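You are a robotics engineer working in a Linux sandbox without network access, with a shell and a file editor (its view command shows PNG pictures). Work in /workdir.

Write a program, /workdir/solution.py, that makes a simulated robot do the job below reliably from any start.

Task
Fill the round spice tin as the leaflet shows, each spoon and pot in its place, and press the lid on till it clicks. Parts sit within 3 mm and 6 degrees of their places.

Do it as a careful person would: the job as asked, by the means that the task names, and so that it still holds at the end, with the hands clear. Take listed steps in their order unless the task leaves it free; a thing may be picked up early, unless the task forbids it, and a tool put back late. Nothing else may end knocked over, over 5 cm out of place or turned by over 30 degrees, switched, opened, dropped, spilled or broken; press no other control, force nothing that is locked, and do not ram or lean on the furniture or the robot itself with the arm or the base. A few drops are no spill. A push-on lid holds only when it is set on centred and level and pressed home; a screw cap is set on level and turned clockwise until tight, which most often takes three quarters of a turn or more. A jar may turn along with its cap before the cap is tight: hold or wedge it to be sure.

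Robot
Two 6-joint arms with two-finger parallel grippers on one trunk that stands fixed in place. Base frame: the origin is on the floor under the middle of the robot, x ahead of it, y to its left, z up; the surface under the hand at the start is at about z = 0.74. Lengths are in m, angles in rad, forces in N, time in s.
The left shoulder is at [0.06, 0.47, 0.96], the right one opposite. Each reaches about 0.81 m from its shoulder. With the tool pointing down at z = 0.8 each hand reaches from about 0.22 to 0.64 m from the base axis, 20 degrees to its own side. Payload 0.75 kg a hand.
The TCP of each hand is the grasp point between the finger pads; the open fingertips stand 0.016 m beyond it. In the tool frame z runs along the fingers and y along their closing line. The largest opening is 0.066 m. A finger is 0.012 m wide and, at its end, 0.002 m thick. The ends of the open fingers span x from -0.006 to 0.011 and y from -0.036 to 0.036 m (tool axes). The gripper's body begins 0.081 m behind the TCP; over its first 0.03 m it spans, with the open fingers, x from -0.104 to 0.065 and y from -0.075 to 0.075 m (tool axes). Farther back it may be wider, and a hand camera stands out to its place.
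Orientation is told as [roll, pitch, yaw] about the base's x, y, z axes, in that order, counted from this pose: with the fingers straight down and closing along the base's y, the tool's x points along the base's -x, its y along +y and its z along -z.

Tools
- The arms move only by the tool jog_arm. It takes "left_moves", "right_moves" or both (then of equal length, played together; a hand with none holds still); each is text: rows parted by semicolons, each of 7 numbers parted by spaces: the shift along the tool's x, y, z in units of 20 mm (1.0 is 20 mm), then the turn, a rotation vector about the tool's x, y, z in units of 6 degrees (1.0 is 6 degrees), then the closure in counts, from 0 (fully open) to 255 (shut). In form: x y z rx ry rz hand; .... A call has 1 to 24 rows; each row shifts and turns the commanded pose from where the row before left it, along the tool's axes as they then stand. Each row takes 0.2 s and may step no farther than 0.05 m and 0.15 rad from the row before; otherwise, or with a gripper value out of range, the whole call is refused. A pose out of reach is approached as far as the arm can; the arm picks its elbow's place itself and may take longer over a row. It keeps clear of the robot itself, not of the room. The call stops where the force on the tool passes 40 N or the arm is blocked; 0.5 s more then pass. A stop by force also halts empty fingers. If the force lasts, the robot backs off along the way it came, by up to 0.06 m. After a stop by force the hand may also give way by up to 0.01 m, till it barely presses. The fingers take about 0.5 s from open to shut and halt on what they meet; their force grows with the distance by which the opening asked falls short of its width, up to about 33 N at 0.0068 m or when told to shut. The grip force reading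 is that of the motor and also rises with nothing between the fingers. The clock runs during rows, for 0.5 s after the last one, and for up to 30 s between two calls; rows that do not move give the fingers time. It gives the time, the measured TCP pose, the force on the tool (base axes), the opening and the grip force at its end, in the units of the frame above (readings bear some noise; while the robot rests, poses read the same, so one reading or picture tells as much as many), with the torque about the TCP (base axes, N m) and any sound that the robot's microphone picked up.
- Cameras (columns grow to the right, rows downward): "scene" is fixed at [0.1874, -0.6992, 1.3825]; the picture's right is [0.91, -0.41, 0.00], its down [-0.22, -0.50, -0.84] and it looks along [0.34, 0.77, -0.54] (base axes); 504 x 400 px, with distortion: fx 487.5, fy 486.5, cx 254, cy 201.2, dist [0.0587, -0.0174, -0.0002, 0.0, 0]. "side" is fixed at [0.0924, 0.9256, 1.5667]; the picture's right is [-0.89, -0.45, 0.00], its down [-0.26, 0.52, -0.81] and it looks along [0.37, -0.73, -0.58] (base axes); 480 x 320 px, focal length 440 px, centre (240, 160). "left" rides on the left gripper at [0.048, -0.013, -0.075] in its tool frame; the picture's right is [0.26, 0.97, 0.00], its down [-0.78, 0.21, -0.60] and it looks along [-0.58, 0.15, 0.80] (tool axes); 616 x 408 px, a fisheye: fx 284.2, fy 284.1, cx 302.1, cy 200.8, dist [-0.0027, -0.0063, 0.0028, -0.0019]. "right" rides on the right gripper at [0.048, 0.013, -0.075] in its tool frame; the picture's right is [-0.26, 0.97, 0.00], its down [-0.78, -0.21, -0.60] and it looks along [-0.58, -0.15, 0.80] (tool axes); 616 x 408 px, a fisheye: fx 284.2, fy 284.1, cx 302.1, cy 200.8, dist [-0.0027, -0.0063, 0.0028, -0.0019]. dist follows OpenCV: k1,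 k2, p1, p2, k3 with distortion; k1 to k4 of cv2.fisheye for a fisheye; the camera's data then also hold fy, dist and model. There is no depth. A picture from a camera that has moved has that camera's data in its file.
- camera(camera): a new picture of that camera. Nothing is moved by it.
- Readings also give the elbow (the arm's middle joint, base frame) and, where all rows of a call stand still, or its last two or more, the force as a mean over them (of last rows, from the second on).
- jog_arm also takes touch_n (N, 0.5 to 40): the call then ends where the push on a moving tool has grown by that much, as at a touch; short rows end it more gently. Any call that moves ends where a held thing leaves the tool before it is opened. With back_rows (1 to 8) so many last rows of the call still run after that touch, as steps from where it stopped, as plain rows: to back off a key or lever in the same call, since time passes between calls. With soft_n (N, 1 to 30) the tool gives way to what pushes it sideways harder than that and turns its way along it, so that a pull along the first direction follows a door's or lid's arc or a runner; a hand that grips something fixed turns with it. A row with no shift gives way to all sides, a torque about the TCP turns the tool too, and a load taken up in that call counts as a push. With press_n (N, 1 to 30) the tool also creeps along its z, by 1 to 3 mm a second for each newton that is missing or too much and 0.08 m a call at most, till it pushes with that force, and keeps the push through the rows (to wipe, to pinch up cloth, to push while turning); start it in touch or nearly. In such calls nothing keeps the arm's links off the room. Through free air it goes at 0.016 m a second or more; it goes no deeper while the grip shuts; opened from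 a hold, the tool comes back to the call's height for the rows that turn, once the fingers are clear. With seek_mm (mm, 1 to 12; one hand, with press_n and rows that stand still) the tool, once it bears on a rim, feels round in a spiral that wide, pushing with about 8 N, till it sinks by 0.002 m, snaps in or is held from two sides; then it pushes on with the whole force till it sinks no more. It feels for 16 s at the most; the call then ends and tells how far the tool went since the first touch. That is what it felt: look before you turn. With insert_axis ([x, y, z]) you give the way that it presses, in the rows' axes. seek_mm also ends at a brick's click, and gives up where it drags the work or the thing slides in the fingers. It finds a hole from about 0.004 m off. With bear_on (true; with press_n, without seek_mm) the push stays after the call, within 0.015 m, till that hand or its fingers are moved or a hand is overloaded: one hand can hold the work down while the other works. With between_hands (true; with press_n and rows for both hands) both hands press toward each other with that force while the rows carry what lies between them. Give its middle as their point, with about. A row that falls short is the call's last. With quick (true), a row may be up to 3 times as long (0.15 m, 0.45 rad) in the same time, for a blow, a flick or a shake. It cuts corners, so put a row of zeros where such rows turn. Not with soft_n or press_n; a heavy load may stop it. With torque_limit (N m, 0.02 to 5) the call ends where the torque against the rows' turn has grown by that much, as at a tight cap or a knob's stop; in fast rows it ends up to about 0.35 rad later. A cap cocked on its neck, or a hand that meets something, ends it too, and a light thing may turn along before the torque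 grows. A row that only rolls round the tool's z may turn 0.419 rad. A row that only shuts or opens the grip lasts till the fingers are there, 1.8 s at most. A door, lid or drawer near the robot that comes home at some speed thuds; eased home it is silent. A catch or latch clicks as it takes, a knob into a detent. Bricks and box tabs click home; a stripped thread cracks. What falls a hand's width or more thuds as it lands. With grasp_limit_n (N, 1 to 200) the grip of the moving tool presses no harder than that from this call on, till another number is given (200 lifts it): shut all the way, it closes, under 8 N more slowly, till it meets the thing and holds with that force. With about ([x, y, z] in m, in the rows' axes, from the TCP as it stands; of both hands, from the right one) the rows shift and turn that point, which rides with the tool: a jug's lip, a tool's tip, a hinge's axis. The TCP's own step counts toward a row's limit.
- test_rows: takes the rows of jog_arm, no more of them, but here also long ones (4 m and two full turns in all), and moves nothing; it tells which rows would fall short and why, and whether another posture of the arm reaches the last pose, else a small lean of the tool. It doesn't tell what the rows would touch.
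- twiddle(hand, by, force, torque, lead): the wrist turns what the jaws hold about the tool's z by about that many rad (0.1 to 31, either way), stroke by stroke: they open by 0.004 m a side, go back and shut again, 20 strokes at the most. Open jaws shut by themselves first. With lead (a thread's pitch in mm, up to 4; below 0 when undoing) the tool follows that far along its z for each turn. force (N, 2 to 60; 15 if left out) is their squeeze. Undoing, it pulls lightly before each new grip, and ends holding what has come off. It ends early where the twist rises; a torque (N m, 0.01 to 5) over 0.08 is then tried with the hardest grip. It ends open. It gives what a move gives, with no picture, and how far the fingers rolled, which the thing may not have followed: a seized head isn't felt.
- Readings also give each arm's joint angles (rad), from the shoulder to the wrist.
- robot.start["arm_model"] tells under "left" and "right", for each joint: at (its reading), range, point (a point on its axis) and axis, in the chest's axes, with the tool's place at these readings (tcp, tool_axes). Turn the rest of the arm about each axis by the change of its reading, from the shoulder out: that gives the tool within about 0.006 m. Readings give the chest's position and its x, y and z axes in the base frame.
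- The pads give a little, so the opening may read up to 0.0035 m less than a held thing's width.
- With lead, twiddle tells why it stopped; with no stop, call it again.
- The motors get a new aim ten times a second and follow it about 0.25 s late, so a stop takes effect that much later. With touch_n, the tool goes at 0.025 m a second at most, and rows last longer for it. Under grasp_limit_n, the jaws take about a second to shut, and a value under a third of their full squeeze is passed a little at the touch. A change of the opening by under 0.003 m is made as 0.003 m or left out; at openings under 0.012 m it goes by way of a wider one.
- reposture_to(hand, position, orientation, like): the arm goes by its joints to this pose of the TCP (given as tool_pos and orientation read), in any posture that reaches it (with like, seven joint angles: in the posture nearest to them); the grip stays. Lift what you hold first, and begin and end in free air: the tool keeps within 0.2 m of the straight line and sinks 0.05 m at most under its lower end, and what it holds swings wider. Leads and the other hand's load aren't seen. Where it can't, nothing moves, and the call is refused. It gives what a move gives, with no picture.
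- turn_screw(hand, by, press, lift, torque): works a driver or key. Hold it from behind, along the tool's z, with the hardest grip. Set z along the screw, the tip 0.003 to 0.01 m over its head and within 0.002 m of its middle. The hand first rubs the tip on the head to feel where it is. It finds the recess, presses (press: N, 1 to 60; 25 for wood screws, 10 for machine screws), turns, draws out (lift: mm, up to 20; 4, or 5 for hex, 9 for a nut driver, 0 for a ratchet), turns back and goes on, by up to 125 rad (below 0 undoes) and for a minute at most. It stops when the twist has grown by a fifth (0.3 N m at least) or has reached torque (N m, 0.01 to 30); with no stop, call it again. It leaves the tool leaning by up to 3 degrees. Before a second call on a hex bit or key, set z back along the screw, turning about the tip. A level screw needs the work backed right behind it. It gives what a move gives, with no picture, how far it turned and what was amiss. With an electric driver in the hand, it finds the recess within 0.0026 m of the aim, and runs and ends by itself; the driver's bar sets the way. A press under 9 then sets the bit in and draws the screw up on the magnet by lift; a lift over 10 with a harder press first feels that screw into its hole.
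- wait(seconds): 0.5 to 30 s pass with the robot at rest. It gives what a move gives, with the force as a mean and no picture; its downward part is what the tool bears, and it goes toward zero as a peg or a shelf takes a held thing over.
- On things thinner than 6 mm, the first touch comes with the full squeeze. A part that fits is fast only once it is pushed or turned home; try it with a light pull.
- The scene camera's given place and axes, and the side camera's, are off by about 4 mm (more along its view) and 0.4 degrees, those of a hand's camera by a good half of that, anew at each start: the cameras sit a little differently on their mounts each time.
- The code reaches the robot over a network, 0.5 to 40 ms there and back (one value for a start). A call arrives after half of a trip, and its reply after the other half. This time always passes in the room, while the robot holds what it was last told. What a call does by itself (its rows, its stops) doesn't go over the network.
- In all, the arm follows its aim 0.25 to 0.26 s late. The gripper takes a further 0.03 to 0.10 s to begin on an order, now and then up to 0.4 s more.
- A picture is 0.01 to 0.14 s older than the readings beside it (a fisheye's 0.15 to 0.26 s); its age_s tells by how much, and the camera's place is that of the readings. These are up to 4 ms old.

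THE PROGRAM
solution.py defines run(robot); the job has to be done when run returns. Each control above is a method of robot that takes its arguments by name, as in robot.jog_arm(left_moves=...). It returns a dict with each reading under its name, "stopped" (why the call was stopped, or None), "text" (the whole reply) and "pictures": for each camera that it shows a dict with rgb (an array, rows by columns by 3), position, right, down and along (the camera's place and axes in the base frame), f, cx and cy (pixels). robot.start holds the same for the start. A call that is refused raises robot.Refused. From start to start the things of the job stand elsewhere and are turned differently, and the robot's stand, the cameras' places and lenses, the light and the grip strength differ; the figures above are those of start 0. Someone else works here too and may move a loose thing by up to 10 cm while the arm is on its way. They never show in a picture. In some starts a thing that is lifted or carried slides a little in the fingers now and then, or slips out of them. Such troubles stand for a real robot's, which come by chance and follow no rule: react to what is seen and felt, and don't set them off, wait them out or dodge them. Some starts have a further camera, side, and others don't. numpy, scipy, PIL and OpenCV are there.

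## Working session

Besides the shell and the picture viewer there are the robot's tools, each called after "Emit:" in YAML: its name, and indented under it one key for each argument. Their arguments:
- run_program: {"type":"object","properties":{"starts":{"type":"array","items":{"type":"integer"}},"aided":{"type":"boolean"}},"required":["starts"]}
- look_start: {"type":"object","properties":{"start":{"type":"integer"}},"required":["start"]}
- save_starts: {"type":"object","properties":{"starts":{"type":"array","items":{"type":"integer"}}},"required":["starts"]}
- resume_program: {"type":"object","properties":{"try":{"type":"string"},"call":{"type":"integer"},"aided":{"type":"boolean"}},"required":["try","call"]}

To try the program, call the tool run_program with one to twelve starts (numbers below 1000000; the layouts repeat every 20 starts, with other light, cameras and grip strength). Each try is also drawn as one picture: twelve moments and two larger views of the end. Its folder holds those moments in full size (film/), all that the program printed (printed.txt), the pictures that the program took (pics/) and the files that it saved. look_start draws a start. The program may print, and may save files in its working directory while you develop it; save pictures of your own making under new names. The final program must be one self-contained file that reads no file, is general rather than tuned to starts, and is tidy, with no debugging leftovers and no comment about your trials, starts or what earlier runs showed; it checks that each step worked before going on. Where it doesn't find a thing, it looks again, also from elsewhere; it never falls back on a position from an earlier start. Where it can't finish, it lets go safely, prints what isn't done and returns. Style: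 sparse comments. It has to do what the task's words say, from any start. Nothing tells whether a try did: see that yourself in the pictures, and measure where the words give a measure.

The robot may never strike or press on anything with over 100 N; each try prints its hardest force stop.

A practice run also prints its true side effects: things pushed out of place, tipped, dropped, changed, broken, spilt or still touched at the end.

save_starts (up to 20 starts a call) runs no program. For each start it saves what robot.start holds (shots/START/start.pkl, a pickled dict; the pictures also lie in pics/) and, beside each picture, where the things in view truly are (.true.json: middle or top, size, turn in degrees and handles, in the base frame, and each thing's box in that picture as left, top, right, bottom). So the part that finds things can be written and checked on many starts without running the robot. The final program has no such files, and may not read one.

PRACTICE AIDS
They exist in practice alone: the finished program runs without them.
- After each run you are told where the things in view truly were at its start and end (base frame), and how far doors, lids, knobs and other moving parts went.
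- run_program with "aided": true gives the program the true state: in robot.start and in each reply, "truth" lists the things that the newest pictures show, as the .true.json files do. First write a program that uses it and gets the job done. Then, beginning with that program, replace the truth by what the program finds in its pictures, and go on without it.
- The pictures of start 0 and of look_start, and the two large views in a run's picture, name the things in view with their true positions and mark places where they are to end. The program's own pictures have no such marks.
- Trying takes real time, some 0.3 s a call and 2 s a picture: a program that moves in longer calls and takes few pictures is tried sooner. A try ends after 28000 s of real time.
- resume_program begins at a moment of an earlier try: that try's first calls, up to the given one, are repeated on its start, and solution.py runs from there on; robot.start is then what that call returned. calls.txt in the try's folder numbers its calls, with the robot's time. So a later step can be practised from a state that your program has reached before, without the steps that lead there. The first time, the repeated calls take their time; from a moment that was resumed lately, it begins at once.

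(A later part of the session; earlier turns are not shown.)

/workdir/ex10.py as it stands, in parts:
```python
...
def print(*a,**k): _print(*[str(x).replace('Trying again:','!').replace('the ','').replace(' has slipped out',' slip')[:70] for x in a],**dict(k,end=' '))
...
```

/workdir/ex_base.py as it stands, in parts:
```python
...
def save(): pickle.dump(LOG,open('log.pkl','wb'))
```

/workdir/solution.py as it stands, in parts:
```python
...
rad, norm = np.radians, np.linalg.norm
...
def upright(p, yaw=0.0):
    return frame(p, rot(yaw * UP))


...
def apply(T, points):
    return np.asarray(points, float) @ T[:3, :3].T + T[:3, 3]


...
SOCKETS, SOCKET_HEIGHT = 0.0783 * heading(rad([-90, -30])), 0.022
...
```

Emit:
run_program:
  starts: [115,116,117,118,119,120,121,122,123,124]
  aided: false

```text
start 115: the program ran to its end; ended at 968 s after 579 calls; force stops 0; side effects: none; picture: runs/045_start115/film.png
truly, at the start (base frame, m): spice tin middle [0.401, -0.104, 0.762], turned -89.0 degrees; salt pot middle [0.401, 0.151, 0.767], turned 99.0 degrees; chilli pot middle [0.475, 0.051, 0.767], turned 82.0 degrees; turmeric pot middle [0.3, 0.127, 0.767], turned 101.0 degrees; cardamom pot middle [0.325, 0.05, 0.767], turned 108.0 degrees; cumin pot middle [0.558, 0.046, 0.767], turned 80.0 degrees; pepper pot middle [0.403, 0.058, 0.767], turned 83.0 degrees; coriander pot middle [0.525, 0.15, 0.767], turned 79.0 degrees; spice spoon middle [0.672, 0.125, 0.779], turned -100.0 degrees; spice spoon middle [0.659, 0.057, 0.779], turned -100.0 degrees; spice tin lid middle [0.665, -0.12, 0.772], turned 90.0 degrees; mister pump middle [0.409, 0.215, 0.817], turned -90.0 degrees; mister cap middle [0.33, 0.225, 0.765], turned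 90.0 degrees; spray button middle [0.33, 0.288, 0.756], turned -90.0 degrees; mister collar middle [0.41, 0.28, 0.76], turned 90.0 degrees; mister board middle [0.375, 0.3, 0.786], turned -90.0 degrees
truly, at the end (base frame, m): spice tin middle [0.404, -0.106, 0.762], turned -89.0 degrees; salt pot middle [0.404, -0.106, 0.771], turned -39.0 degrees; chilli pot middle [0.406, -0.17, 0.771], turned 2.0 degrees; turmeric pot middle [0.461, -0.137, 0.771], turned -58.0 degrees; cardamom pot middle [0.459, -0.073, 0.771], turned 0.0 degrees; cumin pot middle [0.402, -0.041, 0.771], turned 31.0 degrees; pepper pot middle [0.348, -0.075, 0.771], turned 53.0 degrees; coriander pot middle [0.349, -0.14, 0.771], turned -103.0 degrees; spice spoon middle [0.367, -0.173, 0.775], turned -87.0 degrees; spice spoon middle [0.327, -0.107, 0.775], turned -90.0 degrees; spice tin lid middle [0.404, -0.106, 0.806], turned 31.0 degrees; mister pump middle [0.409, 0.215, 0.817], turned -90.0 degrees; mister bottle middle [0.39, 0.362, 0.81], turned -90.0 degrees; spray button middle [0.33, 0.288, 0.756], turned -90.0 degrees; kulfi cone middle [0.426, -0.319, 0.764], turned -90.0 degrees; cone lid middle [0.317, -0.33, 0.75], turned 90.0 degrees
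The tin is filled and its lid has clicked home.

start 116: the program ran to its end; ended at 1112 s after 639 calls; force stops 0; side effects: none; picture: runs/045_start116/film.png
truly, at the start (base frame, m): spice tin middle [0.414, -0.117, 0.762], turned -95.0 degrees; salt pot middle [0.412, 0.113, 0.767], turned 85.0 degrees; chilli pot middle [0.486, 0.053, 0.767], turned 87.0 degrees; turmeric pot middle [0.317, 0.116, 0.767], turned 73.0 degrees; cardamom pot middle [0.333, 0.034, 0.767], turned 96.0 degrees; cumin pot middle [0.565, 0.138, 0.767], turned 101.0 degrees; pepper pot middle [0.411, 0.035, 0.767], turned 85.0 degrees; coriander pot middle [0.486, 0.141, 0.767], turned 88.0 degrees; spice spoon middle [0.67, 0.12, 0.779], turned -76.0 degrees; spice spoon middle [0.687, 0.052, 0.779], turned -76.0 degrees; spice tin lid middle [0.657, -0.114, 0.772], turned 99.0 degrees; kulfi cone middle [0.426, -0.319, 0.764], turned -90.0 degrees; mister pump middle [0.409, 0.215, 0.817], turned -90.0 degrees; cone lid middle [0.317, -0.33, 0.75], turned 90.0 degrees; cone rest middle [0.425, -0.355, 0.746], turned -90.0 degrees; kulfi cone middle [0.426, -0.391, 0.764], turned -90.0 degrees
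truly, at the end (base frame, m): spice tin middle [0.415, -0.117, 0.762], turned -94.0 degrees; salt pot middle [0.415, -0.117, 0.771], turned -30.0 degrees; chilli pot middle [0.41, -0.182, 0.771], turned -170.0 degrees; turmeric pot middle [0.469, -0.153, 0.771], turned -74.0 degrees; cardamom pot middle [0.472, -0.089, 0.771], turned -17.0 degrees; cumin pot middle [0.42, -0.053, 0.771], turned -23.0 degrees; pepper pot middle [0.361, -0.081, 0.771], turned 120.0 degrees; coriander pot middle [0.357, -0.146, 0.771], turned -86.0 degrees; spice spoon middle [0.372, -0.182, 0.775], turned -95.0 degrees; spice spoon middle [0.338, -0.112, 0.775], turned -94.0 degrees; spice tin lid middle [0.415, -0.117, 0.806], turned 45.0 degrees; mister pump middle [0.409, 0.215, 0.817], turned -90.0 degrees; mister bottle middle [0.39, 0.362, 0.81], turned -90.0 degrees; spray button middle [0.33, 0.288, 0.756], turned -90.0 degrees; cone lid middle [0.317, -0.33, 0.75], turned 90.0 degrees; kulfi cone middle [0.426, -0.319, 0.764], turned -90.0 degrees
Trying again: the turmeric pot is not where it was
The tin is filled and its lid has clicked home.

start 117: the program ran to its end; ended at 1569 s after 894 calls; force stops 0; side effects: none; picture: runs/045_start117/film.png
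truly, at the start (base frame, m): spice tin middle [0.38, -0.112, 0.762], turned -98.0 degrees; salt pot middle [0.412, 0.151, 0.767], turned 93.0 degrees; chilli pot middle [0.489, 0.045, 0.767], turned 92.0 degrees; turmeric pot middle [0.32, 0.128, 0.767], turned 115.0 degrees; cardamom pot middle [0.316, 0.05, 0.767], turned 88.0 degrees; cumin pot middle [0.557, 0.13, 0.767], turned 105.0 degrees; pepper pot middle [0.393, 0.051, 0.767], turned 90.0 degrees; coriander pot middle [0.485, 0.125, 0.767], turned 90.0 degrees; spice spoon middle [0.667, 0.107, 0.779], turned -99.0 degrees; spice spoon middle [0.657, 0.038, 0.779], turned -99.0 degrees; spice tin lid middle [0.632, -0.113, 0.772], turned 88.0 degrees; mister pump middle [0.409, 0.215, 0.817], turned -90.0 degrees; mister cap middle [0.33, 0.225, 0.765], turned 90.0 degrees; spray button middle [0.33, 0.288, 0.756], turned -90.0 degrees; mister collar middle [0.41, 0.28, 0.76], turned 90.0 degrees; mister board middle [0.375, 0.3, 0.786], turned -90.0 degrees
truly, at the end (base frame, m): spice tin middle [0.38, -0.109, 0.762], turned -96.0 degrees; salt pot middle [0.38, -0.109, 0.771], turned -34.0 degrees; chilli pot middle [0.374, -0.174, 0.771], turned 1.0 degrees; turmeric pot middle [0.433, -0.147, 0.771], turned -39.0 degrees; cardamom pot middle [0.44, -0.083, 0.771], turned -22.0 degrees; cumin pot middle [0.388, -0.046, 0.771], turned -22.0 degrees; pepper pot middle [0.329, -0.071, 0.771], turned 63.0 degrees; coriander pot middle [0.322, -0.135, 0.771], turned 139.0 degrees; spice spoon middle [0.334, -0.173, 0.775], turned -97.0 degrees; spice spoon middle [0.304, -0.1, 0.775], turned -97.0 degrees; spice tin lid middle [0.38, -0.109, 0.806], turned 33.0 degrees; mister pump middle [0.409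, 0.215, 0.817], turned -90.0 degrees; mister bottle middle [0.39, 0.362, 0.81], turned -90.0 degrees; spray button middle [0.33, 0.288, 0.756], turned -90.0 degrees; kulfi cone middle [0.426, -0.319, 0.764], turned -90.0 degrees; cone lid middle [0.317, -0.33, 0.75], turned 90.0 degrees
Trying again: the tin is not where it was
Trying again: the turmeric pot is not where it was
Trying again: the coriander pot is not where it was
The tin is filled and its lid has clicked home.

start 118: the program ran to its end; ended at 1235 s after 736 calls; force stops 0; side effects: none; picture: runs/045_start118/film.png
truly, at the start (base frame, m): spice tin middle [0.404, -0.118, 0.762], turned -100.0 degrees; salt pot middle [0.399, 0.13, 0.767], turned 69.0 degrees; chilli pot middle [0.502, 0.039, 0.767], turned 88.0 degrees; turmeric pot middle [0.314, 0.143, 0.767], turned 114.0 degrees; cardamom pot middle [0.313, 0.051, 0.767], turned 82.0 degrees; cumin pot middle [0.552, 0.137, 0.767], turned 90.0 degrees; pepper pot middle [0.421, 0.05, 0.767], turned 105.0 degrees; coriander pot middle [0.485, 0.125, 0.767], turned 90.0 degrees; spice spoon middle [0.674, 0.121, 0.779], turned -107.0 degrees; spice spoon middle [0.654, 0.054, 0.779], turned -107.0 degrees; spice tin lid middle [0.647, -0.11, 0.772], turned 90.0 degrees; mister pump middle [0.409, 0.215, 0.817], turned -90.0 degrees; mister cap middle [0.33, 0.225, 0.765], turned 90.0 degrees; spray button middle [0.33, 0.288, 0.756], turned -90.0 degrees; mister collar middle [0.41, 0.28, 0.76], turned 90.0 degrees; mister bottle middle [0.39, 0.362, 0.81], turned -90.0 degrees
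truly, at the end (base frame, m): spice tin middle [0.411, -0.117, 0.762], turned -101.0 degrees; salt pot middle [0.41, -0.117, 0.771], turned -65.0 degrees; chilli pot middle [0.398, -0.181, 0.771], turned -125.0 degrees; turmeric pot middle [0.46, -0.159, 0.771], turned -47.0 degrees; cardamom pot middle [0.473, -0.096, 0.771], turned -38.0 degrees; cumin pot middle [0.423, -0.053, 0.771], turned -41.0 degrees; pepper pot middle [0.363, -0.074, 0.771], turned 72.0 degrees; coriander pot middle [0.35, -0.137, 0.771], turned -89.0 degrees; spice spoon middle [0.36, -0.175, 0.775], turned -103.0 degrees; spice spoon middle [0.334, -0.102, 0.775], turned -102.0 degrees; spice tin lid middle [0.411, -0.117, 0.806], turned 40.0 degrees; mister pump middle [0.409, 0.215, 0.817], turned -90.0 degrees; mister bottle middle [0.39, 0.362, 0.81], turned -90.0 degrees; cone lid middle [0.317, -0.33, 0.75], turned 90.0 degrees; spray button middle [0.33, 0.288, 0.756], turned -90.0 degrees; kulfi cone middle [0.426, -0.319, 0.764], turned -90.0 degrees
The tin is filled and its lid has clicked home.

start 119: the program ran to its end; ended at 1195 s after 699 calls; force stops 0; side effects: none; picture: runs/045_start119/film.png
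truly, at the start (base frame, m): spice tin middle [0.429, -0.121, 0.762], turned -89.0 degrees; salt pot middle [0.405, 0.125, 0.767], turned 99.0 degrees; chilli pot middle [0.473, 0.039, 0.767], turned 87.0 degrees; turmeric pot middle [0.334, 0.138, 0.767], turned 82.0 degrees; cardamom pot middle [0.327, 0.052, 0.767], turned 91.0 degrees; cumin pot middle [0.559, 0.141, 0.767], turned 95.0 degrees; pepper pot middle [0.402, 0.045, 0.767], turned 90.0 degrees; coriander pot middle [0.482, 0.121, 0.767], turned 87.0 degrees; spice spoon middle [0.656, 0.149, 0.779], turned -106.0 degrees; spice spoon middle [0.637, 0.082, 0.779], turned -106.0 degrees; spice tin lid middle [0.649, -0.115, 0.772], turned 90.0 degrees; mister pump middle [0.409, 0.215, 0.817], turned -90.0 degrees; kulfi cone middle [0.426, -0.319, 0.764], turned -90.0 degrees; mister cap middle [0.33, 0.225, 0.765], turned 90.0 degrees; cone lid middle [0.317, -0.33, 0.75], turned 90.0 degrees; cone rest middle [0.425, -0.355, 0.746], turned -90.0 degrees
truly, at the end (base frame, m): spice tin middle [0.431, -0.12, 0.762], turned -89.0 degrees; salt pot middle [0.431, -0.12, 0.771], turned 110.0 degrees; chilli pot middle [0.433, -0.185, 0.771], turned 21.0 degrees; turmeric pot middle [0.488, -0.151, 0.771], turned -56.0 degrees; cardamom pot middle [0.486, -0.086, 0.771], turned -8.0 degrees; cumin pot middle [0.43, -0.056, 0.771], turned -31.0 degrees; pepper pot middle [0.374, -0.089, 0.771], turned 169.0 degrees; coriander pot middle [0.376, -0.153, 0.771], turned -117.0 degrees; spice spoon middle [0.394, -0.189, 0.775], turned -89.0 degrees; spice spoon middle [0.354, -0.122, 0.775], turned -90.0 degrees; spice tin lid middle [0.431, -0.12, 0.806], turned 41.0 degrees; mister pump middle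 [0.409, 0.215, 0.817], turned -90.0 degrees; mister bottle middle [0.39, 0.362, 0.81], turned -90.0 degrees; cone lid middle [0.317, -0.33, 0.75], turned 90.0 degrees; spray button middle [0.33, 0.288, 0.756], turned -90.0 degrees; kulfi cone middle [0.426, -0.319, 0.764], turned -90.0 degrees
Trying again: the pepper pot is not where it was
Trying again: the left arm was stopped: stopped in row 14 (left hand): the held thing left the tool; the commanded pose is now the measured one
The tin is filled and its lid has clicked home.

start 120: the program ran to its end; ended at 1236 s after 729 calls; force stops 0; side effects: none; picture: runs/045_start120/film.png
truly, at the start (base frame, m): spice tin middle [0.422, -0.116, 0.762], turned -85.0 degrees; salt pot middle [0.403, 0.117, 0.767], turned 82.0 degrees; chilli pot middle [0.502, 0.047, 0.767], turned 90.0 degrees; turmeric pot middle [0.304, 0.123, 0.767], turned 108.0 degrees; cardamom pot middle [0.294, 0.043, 0.767], turned 87.0 degrees; cumin pot middle [0.556, 0.143, 0.767], turned 91.0 degrees; pepper pot middle [0.403, 0.04, 0.767], turned 110.0 degrees; coriander pot middle [0.486, 0.147, 0.767], turned 85.0 degrees; spice spoon middle [0.65, 0.121, 0.779], turned -86.0 degrees; spice spoon middle [0.655, 0.051, 0.779], turned -86.0 degrees; spice tin lid middle [0.668, -0.134, 0.772], turned 91.0 degrees; mister pump middle [0.409, 0.215, 0.817], turned -90.0 degrees; kulfi cone middle [0.426, -0.319, 0.764], turned -90.0 degrees; cone lid middle [0.317, -0.33, 0.75], turned 90.0 degrees; mister cap middle [0.33, 0.225, 0.765], turned 90.0 degrees; cone rest middle [0.425, -0.355, 0.746], turned -90.0 degrees
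truly, at the end (base frame, m): spice tin middle [0.427, -0.118, 0.762], turned -85.0 degrees; salt pot middle [0.427, -0.118, 0.771], turned -25.0 degrees; chilli pot middle [0.432, -0.182, 0.771], turned 8.0 degrees; turmeric pot middle [0.486, -0.146, 0.771], turned -57.0 degrees; cardamom pot middle [0.48, -0.081, 0.771], turned -29.0 degrees; cumin pot middle [0.421, -0.054, 0.771], turned -30.0 degrees; pepper pot middle [0.369, -0.09, 0.771], turned 135.0 degrees; coriander pot middle [0.375, -0.155, 0.771], turned 155.0 degrees; spice spoon middle [0.395, -0.189, 0.775], turned -86.0 degrees; spice spoon middle [0.35, -0.124, 0.775], turned -85.0 degrees; spice tin lid middle [0.427, -0.118, 0.806], turned 37.0 degrees; mister pump middle [0.409, 0.215, 0.817], turned -90.0 degrees; mister bottle middle [0.39, 0.362, 0.81], turned -90.0 degrees; spray button middle [0.33, 0.288, 0.756], turned -90.0 degrees; cone lid middle [0.317, -0.33, 0.75], turned 90.0 degrees; kulfi cone middle [0.426, -0.319, 0.764], turned -90.0 degrees
Trying again: the left arm was stopped: stopped in row 7 (left hand): the held thing left the tool; the commanded pose is now the measured one
The tin is filled and its lid has clicked home.

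start 121: the program ran to its end; ended at 1085 s after 659 calls; force stops 0; side effects: none; picture: runs/045_start121/film.png
truly, at the start (base frame, m): spice tin middle [0.382, -0.123, 0.762], turned -84.0 degrees; salt pot middle [0.406, 0.135, 0.767], turned 104.0 degrees; chilli pot middle [0.508, 0.047, 0.767], turned 98.0 degrees; turmeric pot middle [0.325, 0.135, 0.767], turned 92.0 degrees; cardamom pot middle [0.295, 0.039, 0.767], turned 85.0 degrees; cumin pot middle [0.561, 0.144, 0.767], turned 100.0 degrees; pepper pot middle [0.425, 0.031, 0.767], turned 83.0 degrees; coriander pot middle [0.487, 0.131, 0.767], turned 92.0 degrees; spice spoon middle [0.683, 0.135, 0.779], turned -87.0 degrees; spice spoon middle [0.686, 0.065, 0.779], turned -87.0 degrees; spice tin lid middle [0.621, -0.108, 0.772], turned 87.0 degrees; mister pump middle [0.409, 0.215, 0.817], turned -90.0 degrees; mister cap middle [0.33, 0.225, 0.765], turned 90.0 degrees; spray button middle [0.33, 0.288, 0.756], turned -90.0 degrees; kulfi cone middle [0.426, -0.319, 0.764], turned -90.0 degrees; mister collar middle [0.41, 0.28, 0.76], turned 90.0 degrees
truly, at the end (base frame, m): spice tin middle [0.386, -0.129, 0.762], turned -85.0 degrees; salt pot middle [0.386, -0.129, 0.771], turned -12.0 degrees; chilli pot middle [0.392, -0.194, 0.771], turned -56.0 degrees; turmeric pot middle [0.445, -0.156, 0.771], turned -65.0 degrees; cardamom pot middle [0.44, -0.092, 0.771], turned -39.0 degrees; cumin pot middle [0.38, -0.064, 0.771], turned -15.0 degrees; pepper pot middle [0.328, -0.102, 0.771], turned 64.0 degrees; coriander pot middle [0.334, -0.166, 0.771], turned -87.0 degrees; spice spoon middle [0.354, -0.2, 0.775], turned -86.0 degrees;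 spice spoon middle [0.309, -0.135, 0.775], turned -85.0 degrees; spice tin lid middle [0.386, -0.129, 0.806], turned 32.0 degrees; mister pump middle [0.409, 0.215, 0.817], turned -90.0 degrees; mister bottle middle [0.39, 0.362, 0.81], turned -90.0 degrees; spray button middle [0.33, 0.288, 0.756], turned -90.0 degrees; kulfi cone middle [0.426, -0.319, 0.764], turned -90.0 degrees; mister cap middle [0.33, 0.225, 0.765], turned 90.0 degrees
Trying again: the turmeric pot is not where it was
The tin is filled and its lid has clicked home.

start 122: the program ran to its end; ended at 1006 s after 619 calls; force stops 0; side effects: none; picture: runs/045_start122/film.png
truly, at the start (base frame, m): spice tin middle [0.398, -0.123, 0.762], turned -90.0 degrees; salt pot middle [0.413, 0.125, 0.767], turned 88.0 degrees; chilli pot middle [0.499, 0.033, 0.767], turned 98.0 degrees; turmeric pot middle [0.34, 0.147, 0.767], turned 82.0 degrees; cardamom pot middle [0.297, 0.067, 0.767], turned 90.0 degrees; cumin pot middle [0.564, 0.149, 0.767], turned 98.0 degrees; pepper pot middle [0.379, 0.042, 0.767], turned 87.0 degrees; coriander pot middle [0.483, 0.142, 0.767], turned 99.0 degrees; spice spoon middle [0.644, 0.15, 0.779], turned -81.0 degrees; spice spoon middle [0.655, 0.081, 0.779], turned -81.0 degrees; spice tin lid middle [0.63, -0.128, 0.772], turned 86.0 degrees; mister pump middle [0.409, 0.215, 0.817], turned -90.0 degrees; mister cap middle [0.33, 0.225, 0.765], turned 90.0 degrees; kulfi cone middle [0.426, -0.319, 0.764], turned -90.0 degrees; cone lid middle [0.317, -0.33, 0.75], turned 90.0 degrees; spray button middle [0.33, 0.288, 0.756], turned -90.0 degrees
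truly, at the end (base frame, m): spice tin middle [0.396, -0.123, 0.762], turned -92.0 degrees; salt pot middle [0.396, -0.122, 0.771], turned -13.0 degrees; chilli pot middle [0.395, -0.187, 0.771], turned -64.0 degrees; turmeric pot middle [0.451, -0.156, 0.771], turned -68.0 degrees; cardamom pot middle [0.452, -0.092, 0.771], turned -30.0 degrees; cumin pot middle [0.397, -0.058, 0.771], turned -24.0 degrees; pepper pot middle [0.34, -0.089, 0.771], turned 127.0 degrees; coriander pot middle [0.339, -0.154, 0.771], turned 98.0 degrees; spice spoon middle [0.356, -0.189, 0.775], turned -91.0 degrees; spice spoon middle [0.319, -0.121, 0.775], turned -91.0 degrees; spice tin lid middle [0.396, -0.123, 0.806], turned 37.0 degrees; mister pump middle [0.409, 0.215, 0.817], turned -90.0 degrees; mister bottle middle [0.39, 0.362, 0.81], turned -90.0 degrees; spray button middle [0.33, 0.288, 0.756], turned -90.0 degrees; kulfi cone middle [0.426, -0.319, 0.764], turned -90.0 degrees; cone lid middle [0.317, -0.33, 0.75], turned 90.0 degrees
The tin is filled and its lid has clicked home.

start 123: the program ran to its end; ended at 1285 s after 765 calls; force stops 0; side effects: none; picture: runs/045_start123/film.png
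truly, at the start (base frame, m): spice tin middle [0.411, -0.119, 0.762], turned -78.0 degrees; salt pot middle [0.396, 0.145, 0.767], turned 105.0 degrees; chilli pot middle [0.534, 0.048, 0.767], turned 80.0 degrees; turmeric pot middle [0.301, 0.126, 0.767], turned 86.0 degrees; cardamom pot middle [0.328, 0.047, 0.767], turned 91.0 degrees; cumin pot middle [0.558, 0.143, 0.767], turned 80.0 degrees; pepper pot middle [0.447, 0.046, 0.767], turned 100.0 degrees; coriander pot middle [0.479, 0.141, 0.767], turned 80.0 degrees; spice spoon middle [0.661, 0.125, 0.779], turned -86.0 degrees; spice spoon middle [0.666, 0.055, 0.779], turned -86.0 degrees; spice tin lid middle [0.649, -0.115, 0.772], turned 90.0 degrees; mister pump middle [0.409, 0.215, 0.817], turned -90.0 degrees; mister cap middle [0.33, 0.225, 0.765], turned 90.0 degrees; kulfi cone middle [0.426, -0.319, 0.764], turned -90.0 degrees; cone lid middle [0.317, -0.33, 0.75], turned 90.0 degrees; spray button middle [0.33, 0.288, 0.756], turned -90.0 degrees
truly, at the end (base frame, m): spice tin middle [0.416, -0.12, 0.762], turned -79.0 degrees; salt pot middle [0.416, -0.119, 0.771], turned -23.0 degrees; chilli pot middle [0.428, -0.183, 0.771], turned -168.0 degrees; turmeric pot middle [0.476, -0.14, 0.771], turned -60.0 degrees; cardamom pot middle [0.464, -0.078, 0.771], turned -36.0 degrees; cumin pot middle [0.404, -0.056, 0.771], turned -38.0 degrees; pepper pot middle [0.355, -0.099, 0.771], turned 91.0 degrees; coriander pot middle [0.368, -0.162, 0.771], turned 117.0 degrees; spice spoon middle [0.391, -0.193, 0.775], turned -80.0 degrees; spice spoon middle [0.34, -0.134, 0.775], turned -78.0 degrees; spice tin lid middle [0.416, -0.12, 0.806], turned 32.0 degrees; mister pump middle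 [0.409, 0.215, 0.817], turned -90.0 degrees; mister bottle middle [0.39, 0.362, 0.81], turned -90.0 degrees; kulfi cone middle [0.426, -0.319, 0.764], turned -90.0 degrees; cone lid middle [0.317, -0.33, 0.75], turned 90.0 degrees; spray button middle [0.33, 0.288, 0.756], turned -90.0 degrees
Trying again: the tin is not where it was
Trying again: the chilli pot is not where it was
Trying again: the chilli pot is not where it was
The tin is filled and its lid has clicked home.

start 124: the program ran to its end; ended at 1064 s after 645 calls; force stops 0; side effects: none; picture: runs/045_start124/film.png
truly, at the start (base frame, m): spice tin middle [0.41, -0.118, 0.762], turned -99.0 degrees; salt pot middle [0.403, 0.124, 0.767], turned 120.0 degrees; chilli pot middle [0.486, 0.053, 0.767], turned 86.0 degrees; turmeric pot middle [0.299, 0.141, 0.767], turned 84.0 degrees; cardamom pot middle [0.297, 0.055, 0.767], turned 96.0 degrees; cumin pot middle [0.559, 0.152, 0.767], turned 94.0 degrees; pepper pot middle [0.378, 0.043, 0.767], turned 91.0 degrees; coriander pot middle [0.485, 0.125, 0.767], turned 90.0 degrees; spice spoon middle [0.663, 0.129, 0.779], turned -94.0 degrees; spice spoon middle [0.658, 0.059, 0.779], turned -94.0 degrees; spice tin lid middle [0.655, -0.113, 0.772], turned 89.0 degrees; mister pump middle [0.409, 0.215, 0.817], turned -90.0 degrees; mister cap middle [0.33, 0.225, 0.765], turned 90.0 degrees; spray button middle [0.33, 0.288, 0.756], turned -90.0 degrees; mister collar middle [0.41, 0.28, 0.76], turned 90.0 degrees; mister board middle [0.375, 0.3, 0.786], turned -90.0 degrees
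truly, at the end (base frame, m): spice tin middle [0.418, -0.118, 0.762], turned -99.0 degrees; salt pot middle [0.418, -0.119, 0.771], turned 11.0 degrees; chilli pot middle [0.408, -0.181, 0.771], turned 7.0 degrees; turmeric pot middle [0.468, -0.159, 0.771], turned -84.0 degrees; cardamom pot middle [0.478, -0.095, 0.771], turned -24.0 degrees; cumin pot middle [0.428, -0.054, 0.771], turned -47.0 degrees; pepper pot middle [0.368, -0.077, 0.771], turned 112.0 degrees; coriander pot middle [0.358, -0.141, 0.771], turned -113.0 degrees; spice spoon middle [0.369, -0.179, 0.775], turned -99.0 degrees; spice spoon middle [0.341, -0.107, 0.775], turned -99.0 degrees; spice tin lid middle [0.418, -0.118, 0.806], turned 39.0 degrees; mister pump middle [0.409, 0.215, 0.817], turned -90.0 degrees; mister bottle middle [0.39, 0.362, 0.81], turned -90.0 degrees; spray button middle [0.33, 0.288, 0.756], turned -90.0 degrees; kulfi cone middle [0.426, -0.319, 0.764], turned -90.0 degrees; cone lid middle [0.317, -0.33, 0.75], turned 90.0 degrees
The tin is filled and its lid has clicked home.
```

```bash
cd /workdir && cat > chk045.py <<'EOF'
import numpy as np, solution as S
from PIL import Image
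import glob
# tin x y yaw | salt chilli turmeric cardamom cumin pepper coriander | spoon x y yaw, spoon x y yaw | lid x y
D={115:"404 -106 -89 404 -106 406 -170 461 -137 459 -73 402 -41 348 -75 349 -140 367 -173 -87 327 -107 -90 404 -106",
116:"415 -117 -94 415 -117 410 -182 469 -153 472 -89 420 -53 361 -81 357 -146 372 -182 -95 338 -112 -94 415 -117",
117:"380 -109 -96 380 -109 374 -174 433 -147 440 -83 388 -46 329 -71 322 -135 334 -173 -97 304 -100 -97 380 -109",
118:"411 -117 -101 410 -117 398 -181 460 -159 473 -96 423 -53 363 -74 350 -137 360 -175 -103 334 -102 -102 411 -117",
119:"431 -120 -89 431 -120 433 -185 488 -151 486 -86 430 -56 374 -89 376 -153 394 -189 -89 354 -122 -90 431 -120",
120:"427 -118 -85 427 -118 432 -182 486 -146 480 -81 421 -54 369 -90 375 -155 395 -189 -86 350 -124 -85 427 -118",
121:"386 -129 -85 386 -129 392 -194 445 -156 440 -92 380 -64 328 -102 334 -166 354 -200 -86 309 -135 -85 386 -129",
122:"396 -123 -92 396 -122 395 -187 451 -156 452 -92 397 -58 340 -89 339 -154 356 -189 -91 319 -121 -91 396 -123",
123:"416 -120 -79 416 -119 428 -183 476 -140 464 -78 404 -56 355 -99 368 -162 391 -193 -80 340 -134 -78 416 -120",
124:"418 -118 -99 418 -119 408 -181 468 -159 478 -95 428 -54 368 -77 358 -141 369 -179 -99 341 -107 -99 418 -118"}
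for k,s in D.items():
    v=np.array(s.split(),float); T=S.upright(np.r_[v[:2]/1e3,0],S.rad(v[2]))
    pots=S.norm(S.apply(T,S.RINGS)[:,:2]*1e3-v[3:17].reshape(7,2),axis=1)
    sp=v[17:23].reshape(2,3); e=S.norm(S.apply(T,S.SOCKETS[::-1])[:,:2]*1e3-sp[:,:2],axis=1)
    print(k,'pots max %.1f mm'%pots.max(),'spoons',e.round(1),'mm',sp[:,2]-v[2],'deg; lid',S.norm(v[23:]-v[:2]))
ims=[Image.open(sorted(glob.glob('runs/045_start%d/film/*.png'%k))[-1]).convert('RGB').resize((378,300)) for k in D]
M=Image.new('RGB',(378*4,900))
for i,im in enumerate(ims): M.paste(im,(378*(i%4),300*(i//4)))
M.save('v/ends045.png')
EOF
python3 chk045.py; cmp solution.py runs/045_start124/solution.py && echo same
```

```text
115 pots max 1.1 mm spoons [1.8 1.3] mm [ 2. -1.] deg; lid 0.0
116 pots max 1.1 mm spoons [0.8 1.2] mm [-1.  0.] deg; lid 0.0
117 pots max 1.8 mm spoons [0.7 2. ] mm [-1. -1.] deg; lid 0.0
118 pots max 1.0 mm spoons [1.2 0.2] mm [-2. -1.] deg; lid 0.0
119 pots max 1.0 mm spoons [1.1 1.4] mm [ 0. -1.] deg; lid 0.0
120 pots max 0.9 mm spoons [1.1 1.3] mm [-1.  0.] deg; lid 0.0
121 pots max 1.1 mm spoons [1.1 1.3] mm [-1.  0.] deg; lid 0.0
122 pots max 1.4 mm spoons [1.5 1.5] mm [1. 1.] deg; lid 0.0
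123 pots max 1.5 mm spoons [1.1 1.3] mm [-1.  1.] deg; lid 0.0
124 pots max 1.0 mm spoons [0.3 1.3] mm [0. 0.] deg; lid 0.0
same
```

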